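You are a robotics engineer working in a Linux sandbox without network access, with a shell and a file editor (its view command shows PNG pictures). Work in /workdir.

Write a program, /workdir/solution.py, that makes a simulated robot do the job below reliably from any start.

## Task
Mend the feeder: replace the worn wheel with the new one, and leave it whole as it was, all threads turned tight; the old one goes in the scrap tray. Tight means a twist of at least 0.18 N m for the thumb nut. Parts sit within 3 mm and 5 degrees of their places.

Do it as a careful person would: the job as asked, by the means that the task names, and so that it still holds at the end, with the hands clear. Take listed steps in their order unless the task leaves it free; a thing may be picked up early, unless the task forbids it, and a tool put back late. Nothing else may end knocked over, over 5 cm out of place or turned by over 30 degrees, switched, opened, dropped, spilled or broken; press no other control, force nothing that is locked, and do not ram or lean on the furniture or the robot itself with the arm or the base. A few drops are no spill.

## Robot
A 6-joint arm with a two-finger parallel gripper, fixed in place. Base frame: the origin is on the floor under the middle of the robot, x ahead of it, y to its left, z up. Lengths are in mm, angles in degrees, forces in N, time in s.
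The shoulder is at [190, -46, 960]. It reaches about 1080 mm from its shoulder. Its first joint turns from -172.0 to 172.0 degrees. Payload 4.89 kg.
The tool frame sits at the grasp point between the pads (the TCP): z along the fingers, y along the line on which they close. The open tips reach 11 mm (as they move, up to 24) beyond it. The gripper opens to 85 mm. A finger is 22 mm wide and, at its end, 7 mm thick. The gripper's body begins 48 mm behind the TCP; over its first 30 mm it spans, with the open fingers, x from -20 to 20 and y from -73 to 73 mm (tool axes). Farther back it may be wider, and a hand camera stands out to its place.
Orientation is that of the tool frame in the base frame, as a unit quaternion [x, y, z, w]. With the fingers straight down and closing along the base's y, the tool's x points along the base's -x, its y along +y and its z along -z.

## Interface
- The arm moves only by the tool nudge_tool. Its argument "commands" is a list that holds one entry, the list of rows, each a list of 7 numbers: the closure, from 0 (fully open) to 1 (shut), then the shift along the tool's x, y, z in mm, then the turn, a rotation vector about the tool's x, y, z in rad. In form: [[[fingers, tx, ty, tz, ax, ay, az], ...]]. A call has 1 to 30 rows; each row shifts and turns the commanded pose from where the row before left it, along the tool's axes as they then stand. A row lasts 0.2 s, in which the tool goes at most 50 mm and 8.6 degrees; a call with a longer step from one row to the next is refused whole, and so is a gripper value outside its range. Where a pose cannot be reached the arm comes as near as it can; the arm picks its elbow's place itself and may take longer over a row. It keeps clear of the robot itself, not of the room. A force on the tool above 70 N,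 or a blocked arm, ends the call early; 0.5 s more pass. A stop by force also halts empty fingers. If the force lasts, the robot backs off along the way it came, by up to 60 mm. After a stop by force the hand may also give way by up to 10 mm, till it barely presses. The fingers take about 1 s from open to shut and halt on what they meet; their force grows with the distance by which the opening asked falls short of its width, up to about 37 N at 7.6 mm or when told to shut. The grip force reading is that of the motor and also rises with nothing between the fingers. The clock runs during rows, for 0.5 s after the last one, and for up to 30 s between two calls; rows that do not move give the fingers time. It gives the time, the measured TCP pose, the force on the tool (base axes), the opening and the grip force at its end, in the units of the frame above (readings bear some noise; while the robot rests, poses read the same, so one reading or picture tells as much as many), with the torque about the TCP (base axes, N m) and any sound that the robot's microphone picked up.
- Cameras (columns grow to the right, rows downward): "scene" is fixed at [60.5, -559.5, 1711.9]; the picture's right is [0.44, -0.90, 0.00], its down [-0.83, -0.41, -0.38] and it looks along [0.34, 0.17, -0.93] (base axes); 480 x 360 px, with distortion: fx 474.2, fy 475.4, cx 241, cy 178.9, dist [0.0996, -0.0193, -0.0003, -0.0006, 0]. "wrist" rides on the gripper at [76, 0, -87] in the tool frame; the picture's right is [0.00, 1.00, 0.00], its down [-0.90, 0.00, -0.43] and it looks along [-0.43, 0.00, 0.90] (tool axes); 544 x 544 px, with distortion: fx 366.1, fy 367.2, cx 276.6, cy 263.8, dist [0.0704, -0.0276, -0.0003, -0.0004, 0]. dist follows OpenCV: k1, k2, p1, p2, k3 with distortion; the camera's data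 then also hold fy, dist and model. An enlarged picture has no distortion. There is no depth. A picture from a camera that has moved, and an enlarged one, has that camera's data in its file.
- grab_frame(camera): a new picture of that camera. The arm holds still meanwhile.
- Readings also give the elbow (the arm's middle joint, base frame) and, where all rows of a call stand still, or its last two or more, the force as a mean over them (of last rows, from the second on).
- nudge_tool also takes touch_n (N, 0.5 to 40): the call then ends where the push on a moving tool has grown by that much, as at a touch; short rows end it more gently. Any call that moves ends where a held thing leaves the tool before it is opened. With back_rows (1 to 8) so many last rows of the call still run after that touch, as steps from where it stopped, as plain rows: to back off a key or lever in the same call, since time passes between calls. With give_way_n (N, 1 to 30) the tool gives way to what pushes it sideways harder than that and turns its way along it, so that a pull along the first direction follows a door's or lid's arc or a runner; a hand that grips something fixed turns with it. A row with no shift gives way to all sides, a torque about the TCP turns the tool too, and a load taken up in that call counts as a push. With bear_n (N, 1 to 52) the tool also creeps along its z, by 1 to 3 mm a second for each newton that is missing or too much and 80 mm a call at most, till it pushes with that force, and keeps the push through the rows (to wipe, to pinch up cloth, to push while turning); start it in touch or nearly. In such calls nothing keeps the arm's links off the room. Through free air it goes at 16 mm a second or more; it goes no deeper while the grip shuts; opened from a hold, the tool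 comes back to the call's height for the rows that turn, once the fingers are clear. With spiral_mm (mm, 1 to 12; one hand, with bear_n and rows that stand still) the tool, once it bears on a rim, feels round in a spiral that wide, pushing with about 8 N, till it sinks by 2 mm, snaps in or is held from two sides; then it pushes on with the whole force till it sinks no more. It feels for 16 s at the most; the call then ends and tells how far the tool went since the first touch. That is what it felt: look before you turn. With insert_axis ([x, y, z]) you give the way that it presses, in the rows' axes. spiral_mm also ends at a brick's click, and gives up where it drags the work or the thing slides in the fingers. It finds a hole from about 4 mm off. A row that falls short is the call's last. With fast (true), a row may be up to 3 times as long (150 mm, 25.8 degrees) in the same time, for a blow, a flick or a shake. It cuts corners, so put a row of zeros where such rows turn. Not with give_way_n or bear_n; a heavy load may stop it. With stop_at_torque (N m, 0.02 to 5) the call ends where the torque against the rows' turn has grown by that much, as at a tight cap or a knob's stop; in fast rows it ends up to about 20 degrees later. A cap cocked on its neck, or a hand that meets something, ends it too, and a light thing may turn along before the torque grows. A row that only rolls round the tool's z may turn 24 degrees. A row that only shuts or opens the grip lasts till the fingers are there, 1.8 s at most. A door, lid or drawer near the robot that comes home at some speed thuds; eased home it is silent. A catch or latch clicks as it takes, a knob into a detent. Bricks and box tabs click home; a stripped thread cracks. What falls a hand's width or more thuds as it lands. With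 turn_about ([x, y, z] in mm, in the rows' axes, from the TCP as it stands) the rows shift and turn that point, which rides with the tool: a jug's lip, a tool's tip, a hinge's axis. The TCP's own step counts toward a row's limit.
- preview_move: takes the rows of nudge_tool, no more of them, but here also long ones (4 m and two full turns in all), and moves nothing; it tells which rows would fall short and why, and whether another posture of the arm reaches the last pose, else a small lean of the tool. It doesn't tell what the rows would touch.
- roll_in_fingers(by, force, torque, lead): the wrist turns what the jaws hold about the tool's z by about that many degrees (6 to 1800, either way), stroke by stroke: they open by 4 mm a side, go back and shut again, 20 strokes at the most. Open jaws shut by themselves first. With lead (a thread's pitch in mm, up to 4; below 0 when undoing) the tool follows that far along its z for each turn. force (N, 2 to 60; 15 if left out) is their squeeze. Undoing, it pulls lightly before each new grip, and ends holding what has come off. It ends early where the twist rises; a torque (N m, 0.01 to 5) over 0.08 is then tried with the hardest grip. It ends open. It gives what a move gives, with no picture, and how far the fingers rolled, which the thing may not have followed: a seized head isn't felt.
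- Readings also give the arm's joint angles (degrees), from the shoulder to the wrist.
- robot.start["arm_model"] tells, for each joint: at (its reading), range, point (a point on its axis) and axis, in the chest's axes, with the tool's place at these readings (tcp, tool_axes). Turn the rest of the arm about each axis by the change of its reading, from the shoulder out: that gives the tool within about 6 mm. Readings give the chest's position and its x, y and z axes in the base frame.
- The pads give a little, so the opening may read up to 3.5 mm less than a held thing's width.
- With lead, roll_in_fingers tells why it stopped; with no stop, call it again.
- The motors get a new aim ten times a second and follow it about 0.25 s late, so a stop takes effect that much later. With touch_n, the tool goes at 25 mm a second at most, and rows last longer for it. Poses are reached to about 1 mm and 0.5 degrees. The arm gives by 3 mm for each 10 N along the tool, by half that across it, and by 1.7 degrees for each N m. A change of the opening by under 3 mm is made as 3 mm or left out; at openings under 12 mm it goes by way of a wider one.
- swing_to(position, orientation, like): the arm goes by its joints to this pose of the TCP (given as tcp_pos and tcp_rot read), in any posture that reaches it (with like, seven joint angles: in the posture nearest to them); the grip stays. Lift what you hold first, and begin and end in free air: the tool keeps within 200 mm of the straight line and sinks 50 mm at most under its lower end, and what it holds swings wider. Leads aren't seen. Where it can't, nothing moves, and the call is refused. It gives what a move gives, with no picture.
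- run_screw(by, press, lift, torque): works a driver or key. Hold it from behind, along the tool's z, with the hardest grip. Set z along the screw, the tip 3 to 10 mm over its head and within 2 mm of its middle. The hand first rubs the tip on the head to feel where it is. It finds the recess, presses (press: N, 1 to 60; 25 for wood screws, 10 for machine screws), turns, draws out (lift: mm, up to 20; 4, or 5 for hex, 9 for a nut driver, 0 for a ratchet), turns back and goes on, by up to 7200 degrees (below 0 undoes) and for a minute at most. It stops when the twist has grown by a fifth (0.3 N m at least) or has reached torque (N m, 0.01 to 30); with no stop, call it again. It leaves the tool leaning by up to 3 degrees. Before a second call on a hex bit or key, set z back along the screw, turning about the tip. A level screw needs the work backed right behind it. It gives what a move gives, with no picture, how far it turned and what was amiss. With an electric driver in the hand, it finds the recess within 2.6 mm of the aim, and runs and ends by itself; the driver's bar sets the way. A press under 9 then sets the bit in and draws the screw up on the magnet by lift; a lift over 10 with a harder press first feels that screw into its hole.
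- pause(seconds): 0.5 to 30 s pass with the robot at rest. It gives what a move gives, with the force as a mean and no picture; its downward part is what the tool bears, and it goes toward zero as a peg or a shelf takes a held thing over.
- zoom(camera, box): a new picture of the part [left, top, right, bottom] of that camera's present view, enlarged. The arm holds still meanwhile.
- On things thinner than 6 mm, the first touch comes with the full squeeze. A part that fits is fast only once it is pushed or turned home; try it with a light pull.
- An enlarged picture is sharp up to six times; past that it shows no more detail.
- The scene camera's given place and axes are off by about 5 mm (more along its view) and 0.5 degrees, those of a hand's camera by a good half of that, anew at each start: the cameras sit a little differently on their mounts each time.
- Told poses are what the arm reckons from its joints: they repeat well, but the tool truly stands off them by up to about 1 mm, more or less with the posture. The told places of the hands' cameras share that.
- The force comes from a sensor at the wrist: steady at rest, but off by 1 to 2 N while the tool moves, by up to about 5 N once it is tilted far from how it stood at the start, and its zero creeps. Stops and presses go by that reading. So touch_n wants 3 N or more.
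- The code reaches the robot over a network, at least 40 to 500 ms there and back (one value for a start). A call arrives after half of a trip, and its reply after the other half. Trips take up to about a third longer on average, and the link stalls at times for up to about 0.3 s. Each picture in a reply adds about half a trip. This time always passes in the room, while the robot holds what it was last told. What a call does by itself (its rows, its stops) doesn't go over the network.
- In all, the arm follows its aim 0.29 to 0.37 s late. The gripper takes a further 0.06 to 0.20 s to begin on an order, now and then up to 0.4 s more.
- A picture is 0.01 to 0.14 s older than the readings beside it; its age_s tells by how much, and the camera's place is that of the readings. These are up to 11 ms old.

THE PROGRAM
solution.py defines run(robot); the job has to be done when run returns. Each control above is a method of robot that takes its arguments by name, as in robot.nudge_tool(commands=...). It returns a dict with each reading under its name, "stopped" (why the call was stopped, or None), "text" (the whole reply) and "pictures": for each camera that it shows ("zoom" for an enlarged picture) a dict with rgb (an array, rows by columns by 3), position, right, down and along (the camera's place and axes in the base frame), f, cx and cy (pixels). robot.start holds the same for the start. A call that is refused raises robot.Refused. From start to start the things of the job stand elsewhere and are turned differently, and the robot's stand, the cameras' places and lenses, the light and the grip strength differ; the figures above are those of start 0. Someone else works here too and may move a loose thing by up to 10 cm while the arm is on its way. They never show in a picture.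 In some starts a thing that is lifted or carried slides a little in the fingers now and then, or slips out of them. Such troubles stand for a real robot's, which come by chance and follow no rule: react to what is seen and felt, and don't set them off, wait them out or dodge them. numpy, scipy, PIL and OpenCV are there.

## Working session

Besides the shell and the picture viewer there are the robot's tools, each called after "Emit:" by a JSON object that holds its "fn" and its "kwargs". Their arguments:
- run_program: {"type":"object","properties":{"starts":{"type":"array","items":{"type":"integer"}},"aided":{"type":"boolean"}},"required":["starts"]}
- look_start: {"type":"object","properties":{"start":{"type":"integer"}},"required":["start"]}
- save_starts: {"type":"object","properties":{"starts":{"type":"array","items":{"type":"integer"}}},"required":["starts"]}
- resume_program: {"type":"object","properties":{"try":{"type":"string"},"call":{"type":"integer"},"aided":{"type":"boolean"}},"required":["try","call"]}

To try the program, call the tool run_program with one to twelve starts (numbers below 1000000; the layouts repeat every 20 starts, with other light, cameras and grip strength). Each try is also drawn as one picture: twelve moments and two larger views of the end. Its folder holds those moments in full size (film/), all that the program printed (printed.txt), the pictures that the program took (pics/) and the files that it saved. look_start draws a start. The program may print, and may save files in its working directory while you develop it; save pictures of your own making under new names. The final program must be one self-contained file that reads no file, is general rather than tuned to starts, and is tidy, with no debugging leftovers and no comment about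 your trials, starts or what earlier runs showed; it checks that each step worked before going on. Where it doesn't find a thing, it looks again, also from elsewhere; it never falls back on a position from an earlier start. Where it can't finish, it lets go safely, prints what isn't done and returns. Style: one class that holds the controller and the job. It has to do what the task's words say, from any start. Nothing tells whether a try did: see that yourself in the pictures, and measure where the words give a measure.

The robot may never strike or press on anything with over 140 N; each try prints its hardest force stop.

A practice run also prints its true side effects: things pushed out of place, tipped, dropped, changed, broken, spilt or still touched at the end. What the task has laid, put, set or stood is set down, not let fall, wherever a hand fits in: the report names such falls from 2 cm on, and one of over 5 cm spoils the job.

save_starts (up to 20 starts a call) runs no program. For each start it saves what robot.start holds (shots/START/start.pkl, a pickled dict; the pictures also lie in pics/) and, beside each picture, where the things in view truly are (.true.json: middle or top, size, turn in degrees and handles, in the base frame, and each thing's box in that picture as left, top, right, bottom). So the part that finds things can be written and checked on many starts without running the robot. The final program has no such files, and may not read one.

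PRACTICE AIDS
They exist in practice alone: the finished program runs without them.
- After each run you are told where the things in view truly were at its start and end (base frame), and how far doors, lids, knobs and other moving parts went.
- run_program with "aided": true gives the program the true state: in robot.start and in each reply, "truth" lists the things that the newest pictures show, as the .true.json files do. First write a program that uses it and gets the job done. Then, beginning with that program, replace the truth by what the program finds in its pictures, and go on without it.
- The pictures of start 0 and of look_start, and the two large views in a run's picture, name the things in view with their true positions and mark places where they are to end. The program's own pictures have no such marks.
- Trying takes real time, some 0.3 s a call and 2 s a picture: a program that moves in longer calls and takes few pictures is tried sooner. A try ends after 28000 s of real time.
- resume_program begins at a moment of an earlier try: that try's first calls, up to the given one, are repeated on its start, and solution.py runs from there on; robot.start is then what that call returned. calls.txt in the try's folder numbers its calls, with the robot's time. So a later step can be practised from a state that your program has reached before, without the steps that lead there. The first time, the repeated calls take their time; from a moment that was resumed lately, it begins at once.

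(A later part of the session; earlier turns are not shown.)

View /workdir/pics/all0.png

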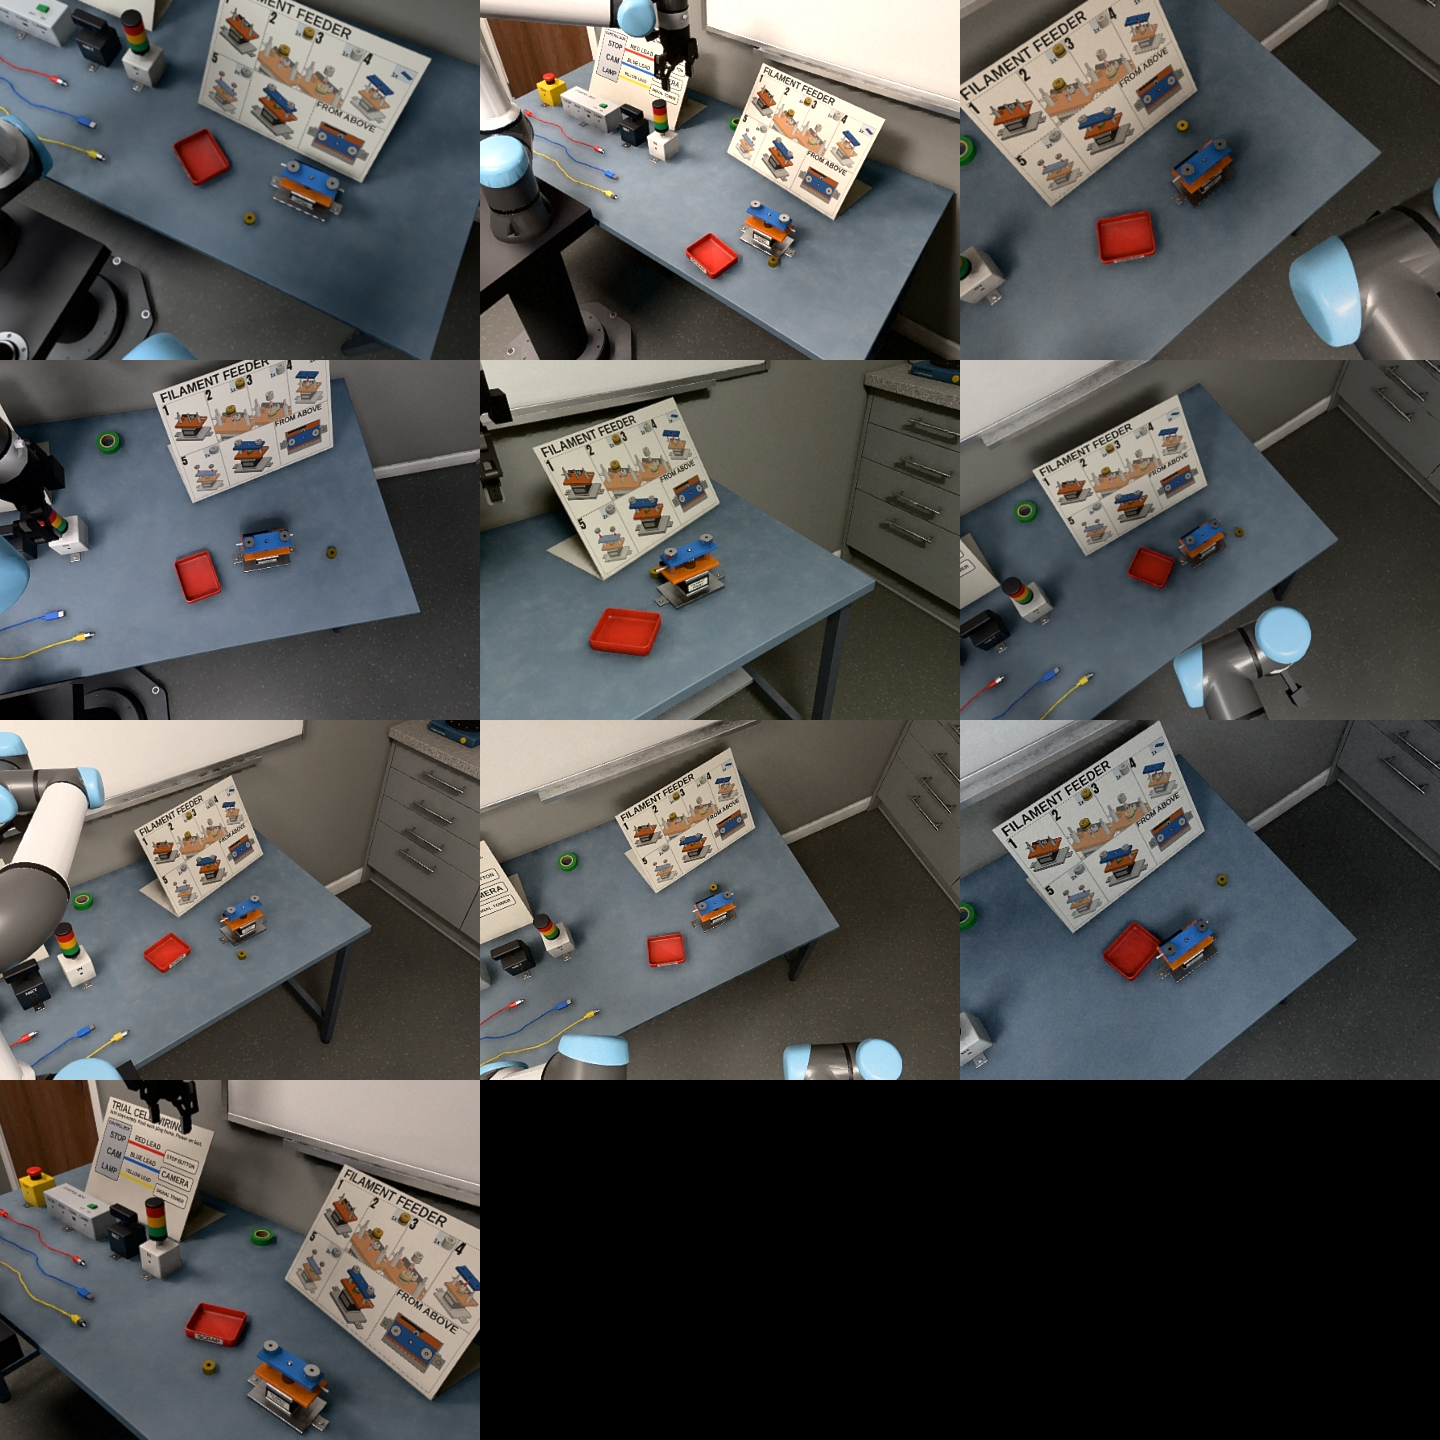

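View /workdir/pics/all1.png

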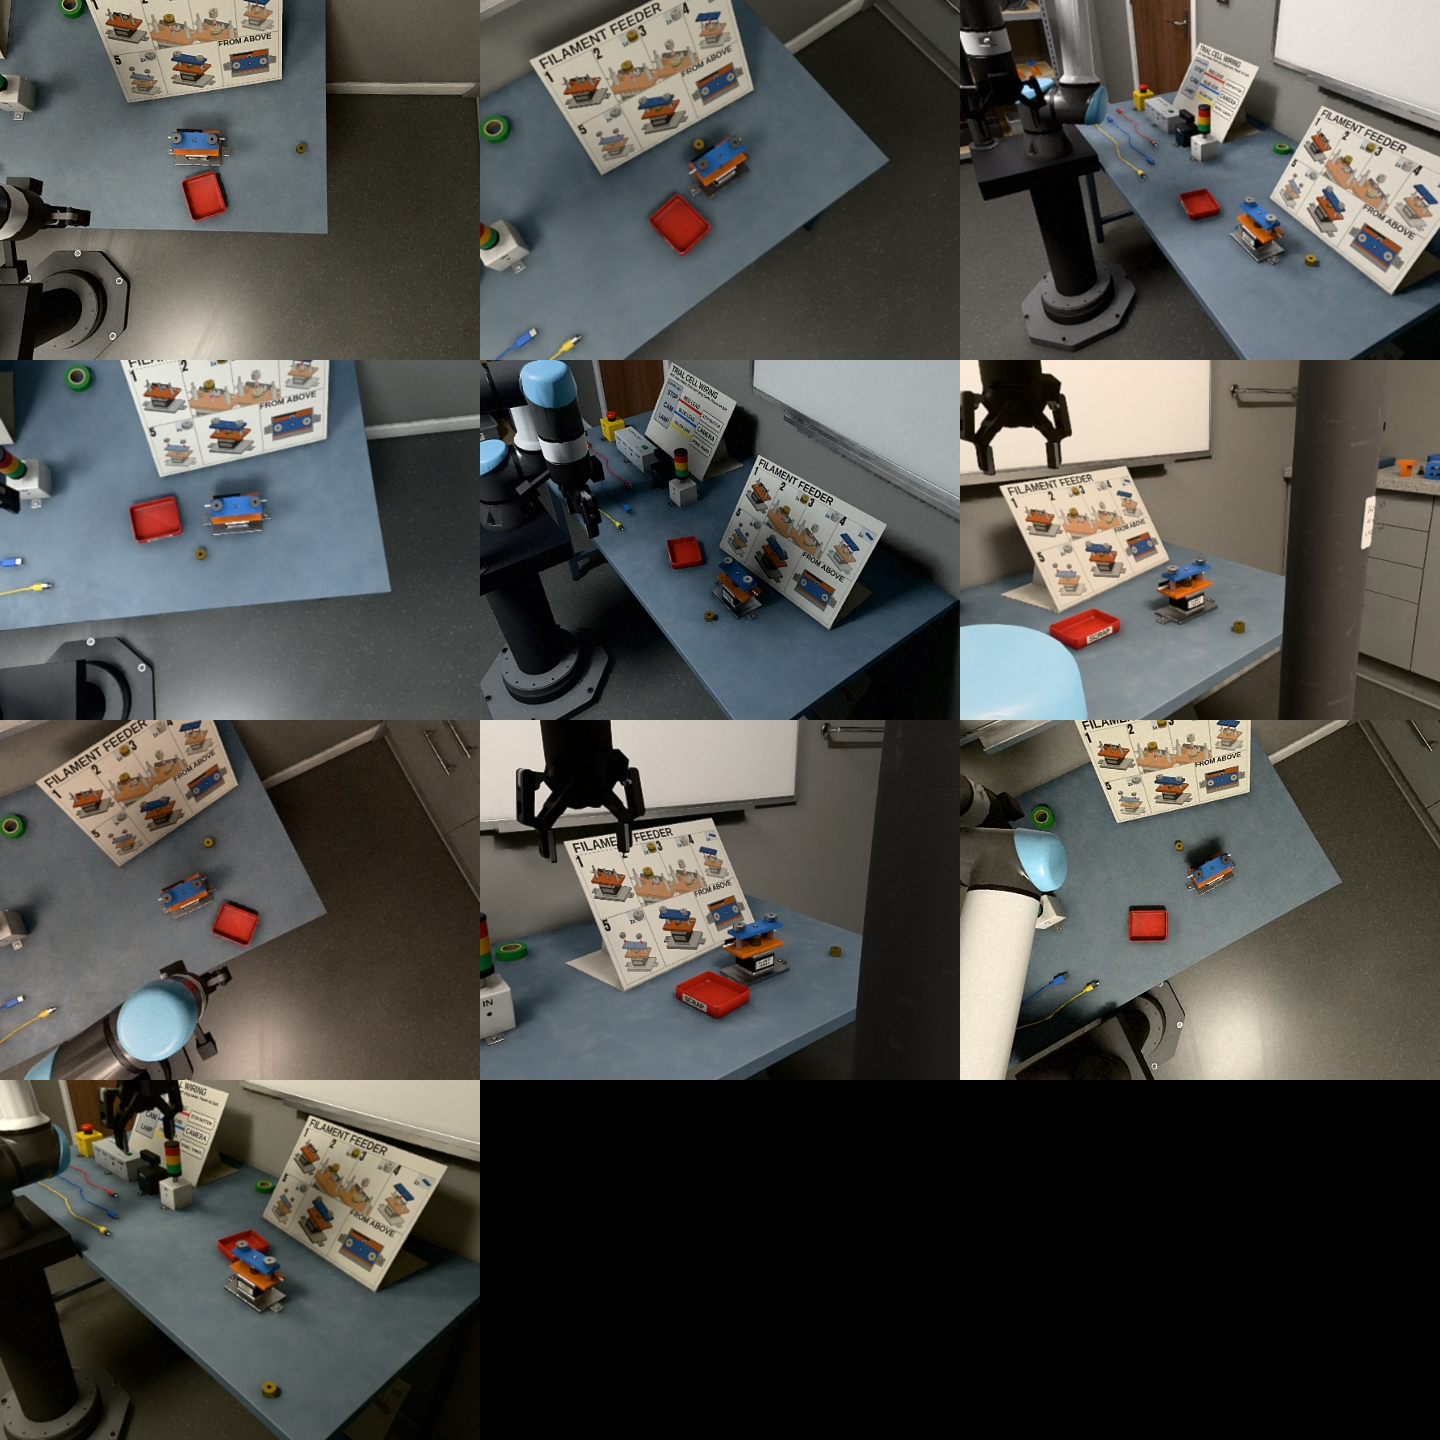

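```bash
cd /workdir; cat > tab.py <<'E'
import pickle, json, numpy as np
for i in range(20):
    d=pickle.load(open(f'shots/{i}/start.pkl','rb'))
    th={}
    for c in ('scene','wrist'):
        for t in json.load(open(f'shots/{i}/pics/000_{c}.true.json'))['things']:
            n=t['name']
            if n=='thumb nut': n+=str(t['centre'])
            th.setdefault(n,t)
    print(i,'tcp',d['tcp_pos'],d['tcp_rot'],'J',d['joint angles'], 'chest', d['chest position'],d['chest axes'][0])
    s=d['pictures']['scene']; w=d['pictures']['wrist']
    print('   scene',s['position'],s['f'],s['rgb'].shape,'wrist',w['f'],w['cx'],w['cy'],w['rgb'].shape, w['position']-np.array(d['tcp_pos']),w['along'])
    for n,t in th.items():
        print('     ',n,t.get('centre',t.get('top')),t['size'],t['yaw'],t.get('foot_top_z'),t.get('box'))
E
python3 tab.py
```

```text
0 tcp [-15.2, -621.6, 1044.3] [-0.001, 1.0, -0.001, 0.0] J [-109.3, 17.4, 0.0, 84.2, 101.7, 90.0, -109.3] chest [-0.0, 0.1, 960.0] [1.0, 0.0004, 0.0]
   scene [  60.5 -559.5 1711.9] 474.2 (360, 480, 3) wrist 366.1 276.6 263.8 (544, 544, 3) [-77.2  -0.5  87.6] [ 4.293e-01 -7.000e-04 -9.031e-01]
      new wheel [350.0, -444.0, 748.0] [24.0, 23.0, 16.0] -169.0 [740.0, 756.0] [243, 213, 255, 226]
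      spacer bush [455.0, -530.0, 824.0] [18.0, 17.0, 13.0] -90.0 [817.0, 830.0] None
      feeder cover [455.0, -530.0, 835.0] [112.0, 40.0, 8.0] -90.0 [831.0, 839.0] [282, 159, 342, 199]
      thumb nut[455.0, -488.0, 846.0] [455.0, -488.0, 846.0] [26.0, 25.0, 15.0] -90.0 [839.0, 854.0] [286, 160, 300, 174]
      thumb nut[455.0, -572.0, 846.0] [455.0, -572.0, 846.0] [26.0, 25.0, 15.0] -90.0 [839.0, 854.0] [325, 177, 339, 191]
      worn wheel [455.0, -530.0, 809.0] [24.0, 23.0, 16.0] -90.0 [801.0, 817.0] None
      scrap tray [431.0, -285.0, 744.0] [104.0, 84.0] -124.0 None None
1 tcp [232.5, 433.8, 1069.1] [0.0, 1.0, 0.0, 0.0] J [51.6, -5.1, 0.0, 105.7, 100.5, 90.0, 51.6] chest [0.1, -0.0, 960.0] [1.0, 0.0, 0.0]
   scene [ 979.2 -407.7 1712. ] 474.2 (360, 480, 3) wrist 366.1 276.6 263.8 (544, 544, 3) [-75.8  -0.8  87.4] [ 4.294e-01  3.000e-04 -9.031e-01]
      new wheel [633.0, 299.0, 748.0] [24.0, 23.0, 16.0] -77.0 [740.0, 756.0] [288, 255, 298, 268]
      feeder cover [580.0, 355.0, 835.0] [112.0, 40.0, 8.0] 0.0 [831.0, 839.0] [267, 204, 313, 231]
      thumb nut[538.0, 355.0, 846.0] [538.0, 355.0, 846.0] [26.0, 25.0, 15.0] 0.0 [839.0, 854.0] [270, 201, 280, 210]
      thumb nut[622.0, 355.0, 846.0] [622.0, 355.0, 846.0] [26.0, 25.0, 15.0] 0.0 [839.0, 854.0] [299, 214, 309, 224]
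      worn wheel [580.0, 355.0, 809.0] [24.0, 23.0, 16.0] 0.0 [801.0, 817.0] [284, 221, 292, 229]
      scrap tray [498.0, 220.0, 744.0] [104.0, 84.0] -11.0 None None
      blue plug [55.0, 295.0, 746.0] [16.0, 13.0, 53.0] -90.0 [740.0, 753.0] [123, 170, 138, 180]
      yellow plug [123.0, 233.0, 747.0] [16.0, 16.0, 50.0] -90.0 [737.0, 758.0] [125, 191, 138, 199]
      feeder leaflet [501.0, 656.0, 873.0] [420.0, 193.0, 265.0] -10.0 [740.0, 1005.0] [247, 62, 406, 220]
      insulating tape [220.0, 745.0, 749.0] [62.0, 62.0, 19.0] 180.0 [740.0, 759.0] [249, 116, 261, 131]
2 tcp [61.0, -572.1, 1057.0] [0.0, 1.0, 0.0, 0.0] J [-103.5, 9.8, 0.0, 92.0, 101.8, 90.0, -103.5] chest [-0.0, -0.1, 960.0] [1.0, 0.0004, 0.0]
   scene [ 119.2 -320.4 1695.3] 473.4 (360, 480, 3) wrist 366.1 276.6 263.8 (544, 544, 3) [-76.7   1.   87.1] [ 4.303e-01 -3.000e-04 -9.027e-01]
      new wheel [529.0, -624.0, 748.0] [24.0, 23.0, 16.0] 140.0 [740.0, 756.0] [217, 120, 228, 133]
      spacer bush [405.0, -580.0, 824.0] [18.0, 17.0, 13.0] -90.0 [817.0, 830.0] None
      feeder cover [405.0, -580.0, 835.0] [112.0, 40.0, 8.0] -90.0 [831.0, 839.0] [216, 136, 271, 185]
      thumb nut[405.0, -538.0, 846.0] [405.0, -538.0, 846.0] [26.0, 25.0, 15.0] -90.0 [839.0, 854.0] [221, 164, 235, 177]
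      thumb nut[405.0, -622.0, 846.0] [405.0, -622.0, 846.0] [26.0, 25.0, 15.0] -90.0 [839.0, 854.0] [253, 139, 267, 152]
      worn wheel [405.0, -580.0, 809.0] [24.0, 23.0, 16.0] -90.0 [801.0, 817.0] None
      scrap tray [407.0, -372.0, 744.0] [104.0, 84.0] -120.0 None None
3 tcp [266.0, 376.4, 1131.6] [0.0, 1.0, 0.001, 0.0] J [43.1, -11.4, 0.0, 101.9, 90.5, 89.9, 43.1] chest [0.1, 0.1, 960.0] [1.0, 0.0, 0.0]
   scene [ 514.5   57.5 1743.7] 410.3 (360, 480, 3) wrist 366.1 276.6 263.8 (544, 544, 3) [-76.1   0.9  87.3] [ 4.295e-01  1.000e-04 -9.031e-01]
      new wheel [796.0, 322.0, 748.0] [24.0, 23.0, 16.0] -155.0 [740.0, 756.0] [326, 188, 337, 199]
      feeder cover [630.0, 355.0, 835.0] [112.0, 40.0, 8.0] 0.0 [831.0, 839.0] [242, 169, 292, 194]
      thumb nut[588.0, 355.0, 846.0] [588.0, 355.0, 846.0] [26.0, 25.0, 15.0] 0.0 [839.0, 854.0] [243, 177, 255, 189]
      thumb nut[672.0, 355.0, 846.0] [672.0, 355.0, 846.0] [26.0, 25.0, 15.0] 0.0 [839.0, 854.0] [279, 171, 290, 183]
      scrap tray [454.0, 322.0, 744.0] [104.0, 84.0] -80.0 None None
      yellow plug [173.0, 233.0, 747.0] [16.0, 16.0, 50.0] -90.0 [737.0, 758.0] [72, 272, 95, 281]
      blue plug [105.0, 295.0, 746.0] [16.0, 13.0, 53.0] -90.0 [740.0, 753.0] [40, 251, 65, 260]
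4 tcp [315.1, 383.0, 1068.2] [-0.001, 1.0, 0.0, 0.0] J [39.4, -6.1, 0.0, 106.7, 100.7, 90.0, 39.4] chest [0.1, 0.1, 959.9] [1.0, -0.0004, 0.0]
   scene [ 221.6 -304.2 1382.7] 474.2 (360, 480, 3) wrist 366.1 276.6 263.8 (544, 544, 3) [-77.3  -0.4  87.4] [ 4.316e-01  1.000e-04 -9.021e-01]
      new wheel [594.0, 436.0, 748.0] [24.0, 23.0, 16.0] -38.0 [740.0, 756.0] [170, 207, 182, 219]
      feeder cover [630.0, 355.0, 835.0] [112.0, 40.0, 8.0] 0.0 [831.0, 839.0] [180, 180, 238, 208]
      thumb nut[588.0, 355.0, 846.0] [588.0, 355.0, 846.0] [26.0, 25.0, 15.0] 0.0 [839.0, 854.0] [184, 188, 198, 200]
      thumb nut[672.0, 355.0, 846.0] [672.0, 355.0, 846.0] [26.0, 25.0, 15.0] 0.0 [839.0, 854.0] [220, 174, 233, 185]
      worn wheel [630.0, 355.0, 809.0] [24.0, 23.0, 16.0] 0.0 [801.0, 817.0] [204, 198, 215, 209]
      scrap tray [460.0, 310.0, 744.0] [104.0, 84.0] 134.0 None None
      yellow plug [173.0, 233.0, 747.0] [16.0, 16.0, 50.0] -90.0 [737.0, 758.0] None
5 tcp [87.1, -498.0, 1089.2] [0.0, 1.0, 0.0, 0.0] J [-102.5, -1.1, 0.0, 98.9, 97.8, 90.0, -102.5] chest [-0.0, -0.0, 960.1] [1.0, 0.0, 0.0]
   scene [  43.8 -327.1 2028.4] 474.2 (360, 480, 3) wrist 366.1 276.6 263.8 (544, 544, 3) [-75.7  -0.9  87.5] [ 0.4283 -0.0013 -0.9036]
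      new wheel [427.0, -743.0, 748.0] [24.0, 23.0, 16.0] -112.0 [740.0, 756.0] [275, 168, 283, 177]
      spacer bush [455.0, -630.0, 824.0] [18.0, 17.0, 13.0] -90.0 [817.0, 830.0] None
      feeder cover [455.0, -630.0, 835.0] [112.0, 40.0, 8.0] -90.0 [831.0, 839.0] [222, 158, 263, 192]
      thumb nut[455.0, -588.0, 846.0] [455.0, -588.0, 846.0] [26.0, 25.0, 15.0] -90.0 [839.0, 854.0] [225, 176, 235, 186]
      thumb nut[455.0, -672.0, 846.0] [455.0, -672.0, 846.0] [26.0, 25.0, 15.0] -90.0 [839.0, 854.0] [251, 160, 260, 169]
      worn wheel [455.0, -630.0, 809.0] [24.0, 23.0, 16.0] -90.0 [801.0, 817.0] None
      scrap tray [485.0, -473.0, 744.0] [104.0, 84.0] 33.0 None None
6 tcp [188.8, 527.9, 1105.3] [0.0, 1.0, 0.0, 0.0] J [62.0, 4.9, 0.0, 90.4, 95.3, 90.0, 62.0] chest [0.1, 0.1, 959.9] [1.0, 0.0, 0.0]
   scene [  76.4 -464.2 1832.4] 474.2 (360, 480, 3) wrist 366.1 276.6 263.8 (544, 544, 3) [-75.9  -0.8  87. ] [ 0.4304  0.0022 -0.9026]
      new wheel [567.0, 270.0, 748.0] [24.0, 23.0, 16.0] -124.0 [740.0, 756.0] [238, 230, 246, 240]
      feeder cover [630.0, 355.0, 835.0] [112.0, 40.0, 8.0] 0.0 [831.0, 839.0] [223, 178, 263, 201]
      thumb nut[588.0, 355.0, 846.0] [588.0, 355.0, 846.0] [26.0, 25.0, 15.0] 0.0 [839.0, 854.0] [227, 187, 235, 195]
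      thumb nut[672.0, 355.0, 846.0] [672.0, 355.0, 846.0] [26.0, 25.0, 15.0] 0.0 [839.0, 854.0] [251, 176, 259, 184]
      worn wheel [630.0, 355.0, 809.0] [24.0, 23.0, 16.0] 0.0 [801.0, 817.0] [239, 193, 247, 199]
      scrap tray [391.0, 399.0, 744.0] [104.0, 84.0] 13.0 None None
      insulating tape [270.0, 745.0, 749.0] [62.0, 62.0, 19.0] 180.0 [740.0, 759.0] [72, 172, 94, 190]
      wiring chart [-100.0, 684.0, 873.0] [420.0, 193.0, 265.0] 0.0 [740.0, 1005.0] [-6, 138, 50, 261]
      blue plug [105.0, 295.0, 746.0] [16.0, 13.0, 53.0] -90.0 [740.0, 753.0] [73, 304, 95, 318]
7 tcp [-124.1, -766.2, 1004.2] [0.0, 1.0, 0.0, 0.0] J [-113.3, 42.2, 0.0, 52.0, 94.2, 90.0, -113.3] chest [0.0, 0.1, 959.9] [1.0, 0.0004, 0.0]
   scene [ -95.6 -480.1 2154.5] 474.2 (360, 480, 3) wrist 366.1 276.6 263.8 (544, 544, 3) [-75.9  -0.5  87. ] [ 4.302e-01 -4.000e-04 -9.027e-01]
      new wheel [542.0, -765.0, 748.0] [24.0, 23.0, 16.0] -54.0 [740.0, 756.0] [230, 164, 237, 172]
      feeder cover [455.0, -730.0, 835.0] [112.0, 40.0, 8.0] -90.0 [831.0, 839.0] [215, 170, 254, 196]
      thumb nut[455.0, -688.0, 846.0] [455.0, -688.0, 846.0] [26.0, 25.0, 15.0] -90.0 [839.0, 854.0] [218, 182, 227, 191]
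      thumb nut[455.0, -772.0, 846.0] [455.0, -772.0, 846.0] [26.0, 25.0, 15.0] -90.0 [839.0, 854.0] [243, 171, 251, 180]
      scrap tray [412.0, -539.0, 744.0] [104.0, 84.0] -108.0 None None
8 tcp [598.4, -136.9, 1057.7] [0.002, 1.0, 0.001, 0.0] J [-28.3, 7.6, 0.0, 94.4, 101.9, 89.9, -28.1] chest [0.1, -0.0, 960.0] [1.0, 0.0004, 0.0]
   scene [ 111.1 -486.1 1795. ] 474.2 (360, 480, 3) wrist 366.1 276.6 263.8 (544, 544, 3) [-76.9   0.   87.1] [ 0.4303  0.0016 -0.9027]
      new wheel [504.0, -861.0, 748.0] [24.0, 23.0, 16.0] 145.0 [740.0, 756.0] [257, 155, 267, 167]
      feeder cover [405.0, -680.0, 835.0] [112.0, 40.0, 8.0] -90.0 [831.0, 839.0] [199, 198, 253, 243]
      thumb nut[405.0, -638.0, 846.0] [405.0, -638.0, 846.0] [26.0, 25.0, 15.0] -90.0 [839.0, 854.0] [203, 223, 216, 236]
      thumb nut[405.0, -722.0, 846.0] [405.0, -722.0, 846.0] [26.0, 25.0, 15.0] -90.0 [839.0, 854.0] [236, 201, 248, 213]
      scrap tray [484.0, -584.0, 744.0] [104.0, 84.0] 104.0 None None
      wiring chart [734.0, 50.0, 873.0] [420.0, 193.0, 265.0] -90.0 [740.0, 1005.0] None
      insulating tape [795.0, -320.0, 749.0] [62.0, 62.0, 19.0] 90.0 [740.0, 759.0] [-6, 183, 18, 211]
9 tcp [582.4, -226.4, 1099.1] [-0.001, 1.0, 0.0, 0.0] J [-37.1, 8.5, 0.0, 87.2, 95.8, 90.0, -37.1] chest [0.0, -0.1, 960.1] [1.0, 0.0004, 0.0]
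   scene [ -78.5 -970.  1458.4] 470.1 (360, 480, 3) wrist 366.1 276.6 263.8 (544, 544, 3) [-76.2  -1.1  87.2] [ 4.308e-01  7.000e-04 -9.024e-01]
      new wheel [366.0, -524.0, 748.0] [24.0, 23.0, 16.0] -84.0 [740.0, 756.0] [202, 280, 215, 295]
      feeder cover [405.0, -680.0, 835.0] [112.0, 40.0, 8.0] -90.0 [831.0, 839.0] [257, 266, 324, 311]
      thumb nut[405.0, -638.0, 846.0] [405.0, -638.0, 846.0] [26.0, 25.0, 15.0] -90.0 [839.0, 854.0] [263, 260, 278, 275]
      thumb nut[405.0, -722.0, 846.0] [405.0, -722.0, 846.0] [26.0, 25.0, 15.0] -90.0 [839.0, 854.0] [303, 284, 320, 300]
      worn wheel [405.0, -680.0, 809.0] [24.0, 23.0, 16.0] -90.0 [801.0, 817.0] [281, 294, 295, 304]
      scrap tray [459.0, -459.0, 744.0] [104.0, 84.0] -68.0 None None
      wiring chart [734.0, 50.0, 873.0] [420.0, 193.0, 265.0] -90.0 [740.0, 1005.0] [83, 16, 227, 162]
      insulating tape [795.0, -320.0, 749.0] [62.0, 62.0, 19.0] 90.0 [740.0, 759.0] [251, 148, 273, 166]
      blue plug [345.0, -154.0, 746.0] [16.0, 13.0, 53.0] -180.0 [740.0, 753.0] [76, 207, 94, 220]
10 tcp [299.6, -371.7, 1040.9] [-0.001, 1.0, 0.0, -0.001] J [-74.8, -7.8, 0.0, 112.3, 104.4, 90.0, -74.9] chest [-0.2, 0.1, 960.0] [1.0, 0.0004, 0.0]
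   scene [ 264.5 -695.9 1712.9] 374.2 (360, 480, 3) wrist 366.1 276.6 263.8 (544, 544, 3) [-75.5  -0.7  87.5] [ 4.283e-01  9.000e-04 -9.036e-01]
      new wheel [515.0, -849.0, 748.0] [24.0, 23.0, 16.0] -38.0 [740.0, 756.0] [296, 144, 305, 154]
      feeder cover [505.0, -580.0, 835.0] [112.0, 40.0, 8.0] -90.0 [831.0, 839.0] [171, 132, 219, 150]
      thumb nut[505.0, -538.0, 846.0] [505.0, -538.0, 846.0] [26.0, 25.0, 15.0] -90.0 [839.0, 854.0] [171, 133, 182, 145]
      thumb nut[505.0, -622.0, 846.0] [505.0, -622.0, 846.0] [26.0, 25.0, 15.0] -90.0 [839.0, 854.0] [206, 134, 217, 145]
      scrap tray [381.0, -599.0, 744.0] [104.0, 84.0] 19.0 None None
      yellow plug [383.0, -123.0, 747.0] [16.0, 16.0, 50.0] -180.0 [737.0, 758.0] None
11 tcp [557.2, -59.6, 1068.7] [0.0, 1.0, 0.0, 0.0] J [-22.3, -0.3, 0.0, 101.2, 100.9, 90.0, -22.3] chest [0.1, -0.1, 960.0] [1.0, 0.0, 0.0]
   scene [ 183.6 -343.3 1773. ] 474.2 (360, 480, 3) wrist 366.1 276.6 263.8 (544, 544, 3) [-76.6  -0.5  87.3] [ 0.4301  0.     -0.9028]
      new wheel [585.0, -579.0, 748.0] [24.0, 23.0, 16.0] 169.0 [740.0, 756.0] [214, 139, 224, 152]
      feeder cover [505.0, -580.0, 835.0] [112.0, 40.0, 8.0] -90.0 [831.0, 839.0] [212, 135, 266, 178]
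      thumb nut[505.0, -538.0, 846.0] [505.0, -538.0, 846.0] [26.0, 25.0, 15.0] -90.0 [839.0, 854.0] [217, 158, 229, 172]
      thumb nut[505.0, -622.0, 846.0] [505.0, -622.0, 846.0] [26.0, 25.0, 15.0] -90.0 [839.0, 854.0] [249, 137, 261, 150]
      scrap tray [453.0, -434.0, 744.0] [104.0, 84.0] -171.0 None None
      blue plug [445.0, -55.0, 746.0] [16.0, 13.0, 53.0] 180.0 [740.0, 753.0] [32, 328, 58, 349]
      yellow plug [383.0, -123.0, 747.0] [16.0, 16.0, 50.0] 180.0 [737.0, 758.0] [79, 334, 102, 352]
      wiring chart [834.0, 150.0, 873.0] [420.0, 193.0, 265.0] -90.0 [740.0, 1005.0] None
12 tcp [468.8, -110.7, 1072.5] [0.0, 1.0, 0.0, 0.0] J [-33.6, -11.6, 0.0, 110.7, 99.1, 90.0, -33.6] chest [-0.0, 0.0, 960.0] [1.0, 0.0, 0.0]
   scene [1327.6 -162.4 1427.3] 393.4 (360, 480, 3) wrist 366.1 276.6 263.8 (544, 544, 3) [-76.5   0.9  87.1] [ 0.4304 -0.     -0.9026]
      new wheel [849.0, 425.0, 748.0] [24.0, 23.0, 16.0] 139.0 [740.0, 756.0] [344, 254, 356, 267]
      feeder cover [730.0, 355.0, 835.0] [112.0, 40.0, 8.0] 0.0 [831.0, 839.0] [279, 201, 321, 231]
      thumb nut[688.0, 355.0, 846.0] [688.0, 355.0, 846.0] [26.0, 25.0, 15.0] 0.0 [839.0, 854.0] [284, 196, 294, 206]
      thumb nut[772.0, 355.0, 846.0] [772.0, 355.0, 846.0] [26.0, 25.0, 15.0] 0.0 [839.0, 854.0] [305, 214, 316, 224]
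      worn wheel [730.0, 355.0, 809.0] [24.0, 23.0, 16.0] 0.0 [801.0, 817.0] [293, 220, 302, 228]
      scrap tray [520.0, 307.0, 744.0] [104.0, 84.0] -10.0 None None
13 tcp [428.4, -155.9, 1038.8] [-0.001, 1.0, 0.0, 0.0] J [-42.5, -14.2, 0.0, 117.7, 103.5, 90.0, -42.6] chest [-0.0, -0.0, 959.9] [1.0, 0.0004, 0.0]
   scene [ 179.1 -571.8 1784.1] 450.0 (360, 480, 3) wrist 366.1 276.6 263.8 (544, 544, 3) [-75.4   0.4  87.4] [ 4.290e-01  7.000e-04 -9.033e-01]
      new wheel [371.0, -488.0, 748.0] [24.0, 23.0, 16.0] -65.0 [740.0, 756.0] [195, 189, 206, 201]
      feeder cover [455.0, -580.0, 835.0] [112.0, 40.0, 8.0] -90.0 [831.0, 839.0] [210, 135, 262, 157]
      thumb nut[455.0, -538.0, 846.0] [455.0, -538.0, 846.0] [26.0, 25.0, 15.0] -90.0 [839.0, 854.0] [211, 139, 223, 152]
      thumb nut[455.0, -622.0, 846.0] [455.0, -622.0, 846.0] [26.0, 25.0, 15.0] -90.0 [839.0, 854.0] [249, 136, 261, 149]
      scrap tray [463.0, -389.0, 744.0] [104.0, 84.0] -82.0 None None
      yellow plug [333.0, -123.0, 747.0] [16.0, 16.0, 50.0] -180.0 [737.0, 758.0] [30, 222, 53, 231]
      blue plug [395.0, -54.0, 746.0] [16.0, 13.0, 53.0] -180.0 [740.0, 753.0] [-3, 199, 23, 207]
14 tcp [121.4, -555.1, 1121.0] [0.0, 1.0, -0.001, 0.0] J [-97.6, 6.8, 0.0, 85.9, 92.8, 90.0, -97.6] chest [-0.3, 0.0, 959.9] [1.0, 0.0004, 0.0]
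   scene [  -93.  -1313.2  1711.9] 474.2 (360, 480, 3) wrist 366.1 276.6 263.8 (544, 544, 3) [-76.    1.   87.3] [ 4.298e-01 -5.000e-04 -9.029e-01]
      new wheel [358.0, -642.0, 748.0] [24.0, 23.0, 16.0] 51.0 [740.0, 756.0] [224, 251, 234, 262]
      feeder cover [455.0, -630.0, 835.0] [112.0, 40.0, 8.0] -90.0 [831.0, 839.0] [239, 201, 277, 232]
      thumb nut[455.0, -588.0, 846.0] [455.0, -588.0, 846.0] [26.0, 25.0, 15.0] -90.0 [839.0, 854.0] [243, 197, 253, 206]
      thumb nut[455.0, -672.0, 846.0] [455.0, -672.0, 846.0] [26.0, 25.0, 15.0] -90.0 [839.0, 854.0] [262, 216, 272, 226]
      worn wheel [455.0, -630.0, 809.0] [24.0, 23.0, 16.0] -90.0 [801.0, 817.0] [252, 221, 259, 227]
      scrap tray [432.0, -401.0, 744.0] [104.0, 84.0] -112.0 None None
15 tcp [406.2, -209.4, 1102.2] [0.0, 1.0, -0.001, -0.002] J [-50.4, -14.8, 0.0, 108.8, 93.9, 90.2, -50.4] chest [0.0, 0.1, 959.9] [1.0, 0.0004, 0.0]
   scene [-236.1  116.  1190.5] 474.2 (360, 480, 3) wrist 366.1 276.6 263.8 (544, 544, 3) [-75.    0.   87.4] [ 0.4277 -0.0017 -0.904 ]
      new wheel [312.0, -587.0, 748.0] [24.0, 23.0, 16.0] -49.0 [740.0, 756.0] [273, 261, 285, 273]
      spacer bush [455.0, -580.0, 824.0] [18.0, 17.0, 13.0] -90.0 [817.0, 830.0] [223, 216, 231, 220]
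      feeder cover [455.0, -580.0, 835.0] [112.0, 40.0, 8.0] -90.0 [831.0, 839.0] [202, 203, 251, 222]
      thumb nut[455.0, -538.0, 846.0] [455.0, -538.0, 846.0] [26.0, 25.0, 15.0] -90.0 [839.0, 854.0] [207, 205, 219, 215]
      thumb nut[455.0, -622.0, 846.0] [455.0, -622.0, 846.0] [26.0, 25.0, 15.0] -90.0 [839.0, 854.0] [234, 197, 246, 205]
      worn wheel [455.0, -580.0, 809.0] [24.0, 23.0, 16.0] -90.0 [801.0, 817.0] [221, 217, 232, 228]
      scrap tray [526.0, -366.0, 744.0] [104.0, 84.0] -87.0 None None
      yellow plug [333.0, -123.0, 747.0] [16.0, 16.0, 50.0] -180.0 [737.0, 758.0] None
      blue plug [395.0, -54.0, 746.0] [16.0, 13.0, 53.0] -180.0 [740.0, 753.0] None
16 tcp [282.7, -545.6, 1077.6] [0.0, 1.0, -0.002, 0.001] J [-81.0, 11.6, 0.0, 86.8, 98.6, 89.9, -81.0] chest [-0.1, 0.2, 960.0] [1.0, 0.0004, 0.0]
   scene [ 308.1 -654.6 1753.6] 354.0 (360, 480, 3) wrist 366.1 276.6 263.8 (544, 544, 3) [-77.    1.1  87.2] [ 0.4324 -0.0023 -0.9017]
      new wheel [624.0, -697.0, 748.0] [24.0, 23.0, 16.0] 102.0 [740.0, 756.0] [204, 118, 212, 128]
      feeder cover [505.0, -580.0, 835.0] [112.0, 40.0, 8.0] -90.0 [831.0, 839.0] [160, 156, 206, 188]
      thumb nut[505.0, -538.0, 846.0] [505.0, -538.0, 846.0] [26.0, 25.0, 15.0] -90.0 [839.0, 854.0] [161, 173, 172, 184]
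      thumb nut[505.0, -622.0, 846.0] [505.0, -622.0, 846.0] [26.0, 25.0, 15.0] -90.0 [839.0, 854.0] [192, 159, 202, 169]
      worn wheel [505.0, -580.0, 809.0] [24.0, 23.0, 16.0] -90.0 [801.0, 817.0] None
      scrap tray [376.0, -667.0, 744.0] [104.0, 84.0] -137.0 None None
17 tcp [407.1, -260.9, 1058.6] [0.0, 1.0, 0.001, 0.001] J [-55.0, -9.6, 0.0, 111.2, 101.5, 89.9, -55.0] chest [0.1, -0.0, 960.0] [1.0, 0.0004, 0.0]
   scene [-149.7  -32.  1184.3] 474.2 (360, 480, 3) wrist 366.1 276.6 263.8 (544, 544, 3) [-76.1   1.1  87.2] [ 4.308e-01  2.000e-04 -9.024e-01]
      new wheel [459.0, -825.0, 748.0] [24.0, 23.0, 16.0] 40.0 [740.0, 756.0] [350, 226, 361, 237]
      spacer bush [505.0, -630.0, 824.0] [18.0, 17.0, 13.0] -90.0 [817.0, 830.0] [271, 213, 280, 218]
      feeder cover [505.0, -630.0, 835.0] [112.0, 40.0, 8.0] -90.0 [831.0, 839.0] [247, 199, 303, 220]
      thumb nut[505.0, -588.0, 846.0] [505.0, -588.0, 846.0] [26.0, 25.0, 15.0] -90.0 [839.0, 854.0] [253, 201, 266, 213]
      thumb nut[505.0, -672.0, 846.0] [505.0, -672.0, 846.0] [26.0, 25.0, 15.0] -90.0 [839.0, 854.0] [284, 193, 298, 203]
      worn wheel [505.0, -630.0, 809.0] [24.0, 23.0, 16.0] -90.0 [801.0, 817.0] [269, 216, 281, 226]
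      scrap tray [468.0, -494.0, 744.0] [104.0, 84.0] -171.0 None None
      yellow plug [383.0, -173.0, 747.0] [16.0, 16.0, 50.0] -180.0 [737.0, 758.0] None
      blue plug [445.0, -104.0, 746.0] [16.0, 13.0, 53.0] -180.0 [740.0, 753.0] None
18 tcp [234.3, 556.5, 1071.3] [0.0, 1.0, 0.0, 0.0] J [59.3, 11.0, 0.0, 88.4, 99.4, 89.9, 59.3] chest [-0.1, 0.1, 959.9] [1.0, -0.0004, 0.0]
   scene [ 446.2  207.9 1742.7] 333.9 (360, 480, 3) wrist 366.1 276.6 263.8 (544, 544, 3) [-76.2   0.7  87.2] [ 0.4306  0.0016 -0.9025]
      new wheel [537.0, 475.0, 748.0] [24.0, 23.0, 16.0] 137.0 [740.0, 756.0] [216, 122, 224, 131]
      feeder cover [580.0, 355.0, 835.0] [112.0, 40.0, 8.0] 0.0 [831.0, 839.0] [231, 133, 273, 164]
      thumb nut[538.0, 355.0, 846.0] [538.0, 355.0, 846.0] [26.0, 25.0, 15.0] 0.0 [839.0, 854.0] [234, 149, 243, 160]
      thumb nut[622.0, 355.0, 846.0] [622.0, 355.0, 846.0] [26.0, 25.0, 15.0] 0.0 [839.0, 854.0] [261, 135, 270, 145]
      worn wheel [580.0, 355.0, 809.0] [24.0, 23.0, 16.0] 0.0 [801.0, 817.0] None
      scrap tray [344.0, 307.0, 744.0] [104.0, 84.0] -28.0 None None
      insulating tape [220.0, 745.0, 749.0] [62.0, 62.0, 19.0] 180.0 [740.0, 759.0] [70, 86, 95, 109]
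19 tcp [466.0, 192.6, 1106.5] [0.0, 1.0, 0.0, 0.001] J [8.1, -8.4, 0.0, 103.0, 94.7, 90.0, 8.1] chest [0.1, 0.1, 960.0] [1.0, 0.0, 0.0]
   scene [1155.2 -212.6 1397. ] 453.1 (360, 480, 3) wrist 366.1 276.6 263.8 (544, 544, 3) [-75.5   0.1  87.1] [ 4.322e-01  6.000e-04 -9.017e-01]
      new wheel [796.0, 182.0, 748.0] [24.0, 23.0, 16.0] -42.0 [740.0, 756.0] [262, 301, 276, 318]
      feeder cover [580.0, 355.0, 835.0] [112.0, 40.0, 8.0] 0.0 [831.0, 839.0] [231, 166, 280, 196]
      thumb nut[538.0, 355.0, 846.0] [538.0, 355.0, 846.0] [26.0, 25.0, 15.0] 0.0 [839.0, 854.0] [236, 160, 248, 171]
      thumb nut[622.0, 355.0, 846.0] [622.0, 355.0, 846.0] [26.0, 25.0, 15.0] 0.0 [839.0, 854.0] [263, 176, 275, 188]
      worn wheel [580.0, 355.0, 809.0] [24.0, 23.0, 16.0] 0.0 [801.0, 817.0] [250, 185, 260, 195]
      scrap tray [433.0, 455.0, 744.0] [104.0, 84.0] -100.0 None None
```

```bash
cd /workdir; cat > lib.py <<'E'
import numpy as np, cv2, pickle, time
from scipy.spatial.transform import Rotation as Rot

def down(yaw, pitch=0.0):
    """Tool pointing down; yaw 0 -> tool x = -X. pitch leans the tool about its y."""
    R0 = np.array([[-1.,0,0],[0,1,0],[0,0,-1]])
    return Rot.from_euler('z', yaw, degrees=True).as_matrix() @ R0 @ Rot.from_euler('y', pitch, degrees=True).as_matrix()

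class Arm:
    def __init__(s, robot):
        s.r = robot; s.last = robot.start; s.grip = 0.0; s.n = 0
    @property
    def p(s): return np.array(s.last['tcp_pos'], float)
    @property
    def R(s): return Rot.from_quat(s.last['tcp_rot']).as_matrix()
    def call(s, name, show=True, **kw):
        s.last = getattr(s.r, name)(**kw)
        if show:
            print('>>', name, {k:v for k,v in kw.items() if k!='commands'}, '|', s.last['text'].replace('\n',' ; '))
        return s.last
    def rows(s, p, R, step=40., ang=8., grip=None):
        g = s.grip if grip is None else grip
        p0, R0 = s.p, s.R
        rv = Rot.from_matrix(R0.T @ R).as_rotvec()
        n = int(max(1, np.ceil(np.linalg.norm(p-p0)/step), np.ceil(np.degrees(np.linalg.norm(rv))/ang)))
        out = []
        for i in range(n):
            Ri = R0 @ Rot.from_rotvec(rv*i/n).as_matrix()
            out.append([g, *map(float, Ri.T @ (p-p0)/n), *map(float, rv/n)])
        return out
    def go(s, p, R=None, step=40., ang=8., **kw):
        p = np.array(p, float); R = s.R if R is None else R
        rows = s.rows(p, R, step, ang)
        while rows:
            s.call('nudge_tool', commands=[rows[:30]], **kw); rows = rows[30:]
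            if s.last['stopped']: break
        print('   err', np.round(s.p-p,1), round(np.degrees(Rot.from_matrix(R.T@s.R).magnitude()),2))
        return s.last
    def fingers(s, g):
        s.grip = g
        return s.call('nudge_tool', commands=[[[g,0,0,0,0,0,0]]])
    def snap(s, tag, cam='wrist', box=None):
        r = s.r.grab_frame(camera=cam) if box is None else s.r.zoom(camera=cam, box=box)
        pic = list(r['pictures'].values())[0] if box is not None else r['pictures'][cam]
        pickle.dump({k:v for k,v in r.items()}, open(f'{tag}.pkl','wb'))
        cv2.imwrite(f'{tag}.png', pic['rgb'][...,::-1])
        return r
E
cat lib.py > solution.py; cat >> solution.py <<'E'

def run(robot):
    a = Arm(robot)
    print(robot.start.keys())
    F = np.array([455,-530,835.])
    a.go([F[0]-30,F[1],1080], down(0))
    print(a.last.keys(), a.last.get('pictures',{}).keys())
    a.snap('a_top')
    a.go([F[0]+20,F[1]+100,1050], down(0,-25))
    a.snap('b_leaf')
    a.snap('b_leafz1', box=[0,60,280,340])
    a.snap('b_leafz2', box=[260,60,540,340])
    a.go([F[0],F[1],930], down(0))
    a.snap('c_near')
    a.go([F[0]-80,F[1],880], down(0,-25))
    a.snap('d_side')
    a.snap('d_sidez', box=[150,130,400,380])
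    a.go([F[0]-40,F[1],930], down(0,25))
    a.snap('e_vert')
E
```

```text
(no output)
```

Emit:
{"fn": "run_program", "kwargs": {"starts": [0], "aided": true}}

```text
start 0: the program ran to its end; ended at 16 s after 13 calls; force stops 0; side effects: none; picture: runs/003_start0/film.png
truly, at the start (base frame, mm): new wheel middle [350.0, -444.0, 748.0], turned -169.0 degrees; spacer bush middle [455.0, -530.0, 824.0], turned -90.0 degrees; feeder cover middle [455.0, -530.0, 835.0], turned -90.0 degrees; thumb nut middle [455.0, -488.0, 846.0], turned -90.0 degrees; thumb nut middle [455.0, -572.0, 846.0], turned -90.0 degrees; worn wheel middle [455.0, -530.0, 809.0], turned -90.0 degrees; scrap tray top [431.0, -285.0, 744.0], turned -124.0 degrees
truly, at the end (base frame, mm): new wheel middle [350.0, -444.0, 748.0], turned -169.0 degrees; spacer bush middle [455.0, -530.0, 824.0], turned -90.0 degrees; feeder cover middle [455.0, -530.0, 835.0], turned -90.0 degrees; thumb nut middle [455.0, -488.0, 846.0], turned -90.0 degrees; thumb nut middle [455.0, -572.0, 846.0], turned -90.0 degrees; worn wheel middle [455.0, -530.0, 809.0], turned -90.0 degrees; scrap tray top [431.0, -285.0, 744.0], turned -124.0 degrees; feeder leaflet middle [641.0, -425.0, 873.0], turned -93.0 degrees; scrap tray middle [431.0, -285.0, 752.0], turned -124.0 degrees
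ngles: [-67.4, 19.1, 0.0, 76.6, 95.8, 90.1, -67.5] ; elbow: [120.0, -126.0, 1360.9] ; joints allow a turn about the tool's z of: [240.0, -100.0] ; chest position: [-0.0, 0.1, 960.0] ; chest axes: [[1.0, 0.0001, 0.0], [-0.0001, 1.0, 0.0], [0.0, 0.0, 1.0]]
   err [-0.2  0.1 -0.3] 0.16
dict_keys(['stopped', 'text', 'time_s', 'tcp_pos', 'tcp_rot', 'force', 'moment', 'opening', 'finger_force', 'joint angles', 'elbow', "joints allow a turn about the tool's z of", 'chest position', 'chest axes', 'truth', 'pictures']) dict_keys([])
>> nudge_tool {} | time_s: 5.8 ; tcp_pos: [475.9, -430.2, 1051.7] ; tcp_rot: [-0.001, 0.977, 0.0, 0.215] ; force: [-0.7, 0.2, 0.2] ; moment: [-0.06, -0.12, 0.0] ; opening: 85.2 ; finger_force: 0.1 ; joint angles: [-68.5, 6.3, 0.0, 102.8, 118.7, 66.9, -66.6] ; elbow: [84.2, -40.9, 1382.1] ; joints allow a turn about the tool's z of: [240.0, -100.0] ; chest position: [-0.0, 0.1, 960.0] ; chest axes: [[1.0, 0.0, 0.0], [0.0, 1.0, 0.0], [0.0, 0.0, 1.0]]
   err [ 0.9 -0.2  1.7] 0.21
>> nudge_tool {} | time_s: 9.4 ; tcp_pos: [454.6, -530.1, 928.4] ; tcp_rot: [0.004, 1.0, 0.003, 0.003] ; force: [0.4, -0.1, -0.1] ; moment: [0.0, 0.06, -0.01] ; opening: 85.2 ; finger_force: 0.1 ; joint angles: [-65.2, 27.0, 0.0, 88.3, 115.1, 89.6, -64.8] ; elbow: [146.9, -172.0, 1339.2] ; joints allow a turn about the tool's z of: [240.0, -110.0] ; chest position: [0.1, 0.0, 960.0] ; chest axes: [[1.0, 0.0, -0.0001], [0.0, 1.0, 0.0001], [0.0001, -0.0001, 1.0]]
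   err [-0.4 -0.1 -1.6] 0.67
>> nudge_tool {} | time_s: 11.7 ; tcp_pos: [375.2, -530.1, 880.0] ; tcp_rot: [-0.002, 0.977, -0.001, 0.215] ; force: [-0.5, -0.1, 0.3] ; moment: [-0.01, -0.06, 0.03] ; opening: 85.2 ; finger_force: 0.1 ; joint angles: [-81.6, 22.4, 0.0, 109.1, 135.5, 65.4, -81.0] ; elbow: [90.0, -159.0, 1353.1] ; joints allow a turn about the tool's z of: [250.0, -90.0] ; chest position: [-0.0, 0.0, 960.0] ; chest axes: [[1.0, -0.0001, 0.0], [0.0001, 1.0, 0.0001], [0.0, -0.0001, 1.0]]
   err [ 0.2 -0.1  0. ] 0.31
>> nudge_tool {} | time_s: 15.1 ; tcp_pos: [415.4, -529.8, 930.8] ; tcp_rot: [-0.002, 0.976, 0.001, -0.216] ; force: [0.4, -0.1, -0.5] ; moment: [0.01, 0.08, -0.01] ; opening: 85.2 ; finger_force: 0.0 ; joint angles: [-60.2, 32.2, 0.0, 79.8, 98.9, 111.5, -58.0] ; elbow: [178.1, -193.1, 1320.0] ; joints allow a turn about the tool's z of: [230.0, -110.0] ; chest position: [0.1, 0.2, 960.0] ; chest axes: [[1.0, 0.0001, 0.0], [-0.0001, 1.0, 0.0], [0.0, 0.0, 1.0]]
   err [0.4 0.2 0.8] 0.26
```

```bash
cd /workdir; ls -R runs/003_start0; cat runs/003_start0/calls.txt; cd runs/003_start0; python3 -c "
import cv2, numpy as np, glob
ims=[cv2.resize(cv2.imread(glob.glob('**/'+n+'.png',recursive=True)[0]),(700,700),interpolation=cv2.INTER_CUBIC) for n in ['a_top','b_leaf','b_leafz1','b_leafz2']]
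cv2.imwrite('/workdir/pics/m1.png',np.vstack([np.hstack(ims[:2]),np.hstack(ims[2:])]))
ims=[cv2.resize(cv2.imread(glob.glob('**/'+n+'.png',recursive=True)[0]),(700,700),interpolation=cv2.INTER_CUBIC) for n in ['c_near','d_side','d_sidez','e_vert']]
cv2.imwrite('/workdir/pics/m2.png',np.vstack([np.hstack(ims[:2]),np.hstack(ims[2:])]))
"
```

```text
runs/003_start0:
a_top.pkl
a_top.png
b_leaf.pkl
b_leaf.png
b_leafz1.pkl
b_leafz1.png
b_leafz2.pkl
b_leafz2.png
c_near.pkl
c_near.png
calls.txt
d_side.pkl
d_side.png
d_sidez.pkl
d_sidez.png
e_vert.pkl
e_vert.png
film
film.png
pics
printed.txt
solution.py

runs/003_start0/film:
00_0s.png
01_0s.png
02_6s.png
03_6s.png
04_6s.png
05_6s.png
06_12s.png
07_12s.png
08_12s.png
09_12s.png
10_16s.png
11_16s.png

runs/003_start0/pics:
000_scene.json
000_scene.png
000_wrist.json
000_wrist.png
002_wrist.json
002_wrist.png
005_wrist.json
005_wrist.png
006_zoom.json
006_zoom.png
007_zoom.json
007_zoom.png
009_wrist.json
009_wrist.png
012_wrist.json
012_wrist.png
013_zoom.json
013_zoom.png
015_wrist.json
015_wrist.png
1 3.4 s nudge_tool
2 3.8 s grab_frame
3 5.8 s nudge_tool
4 6.2 s grab_frame
5 6.8 s zoom
6 7.4 s zoom
7 9.4 s nudge_tool
8 9.7 s grab_frame
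9 11.7 s nudge_tool
10 12.0 s grab_frame
11 12.6 s zoom
12 15.1 s nudge_tool
13 15.5 s grab_frame
```

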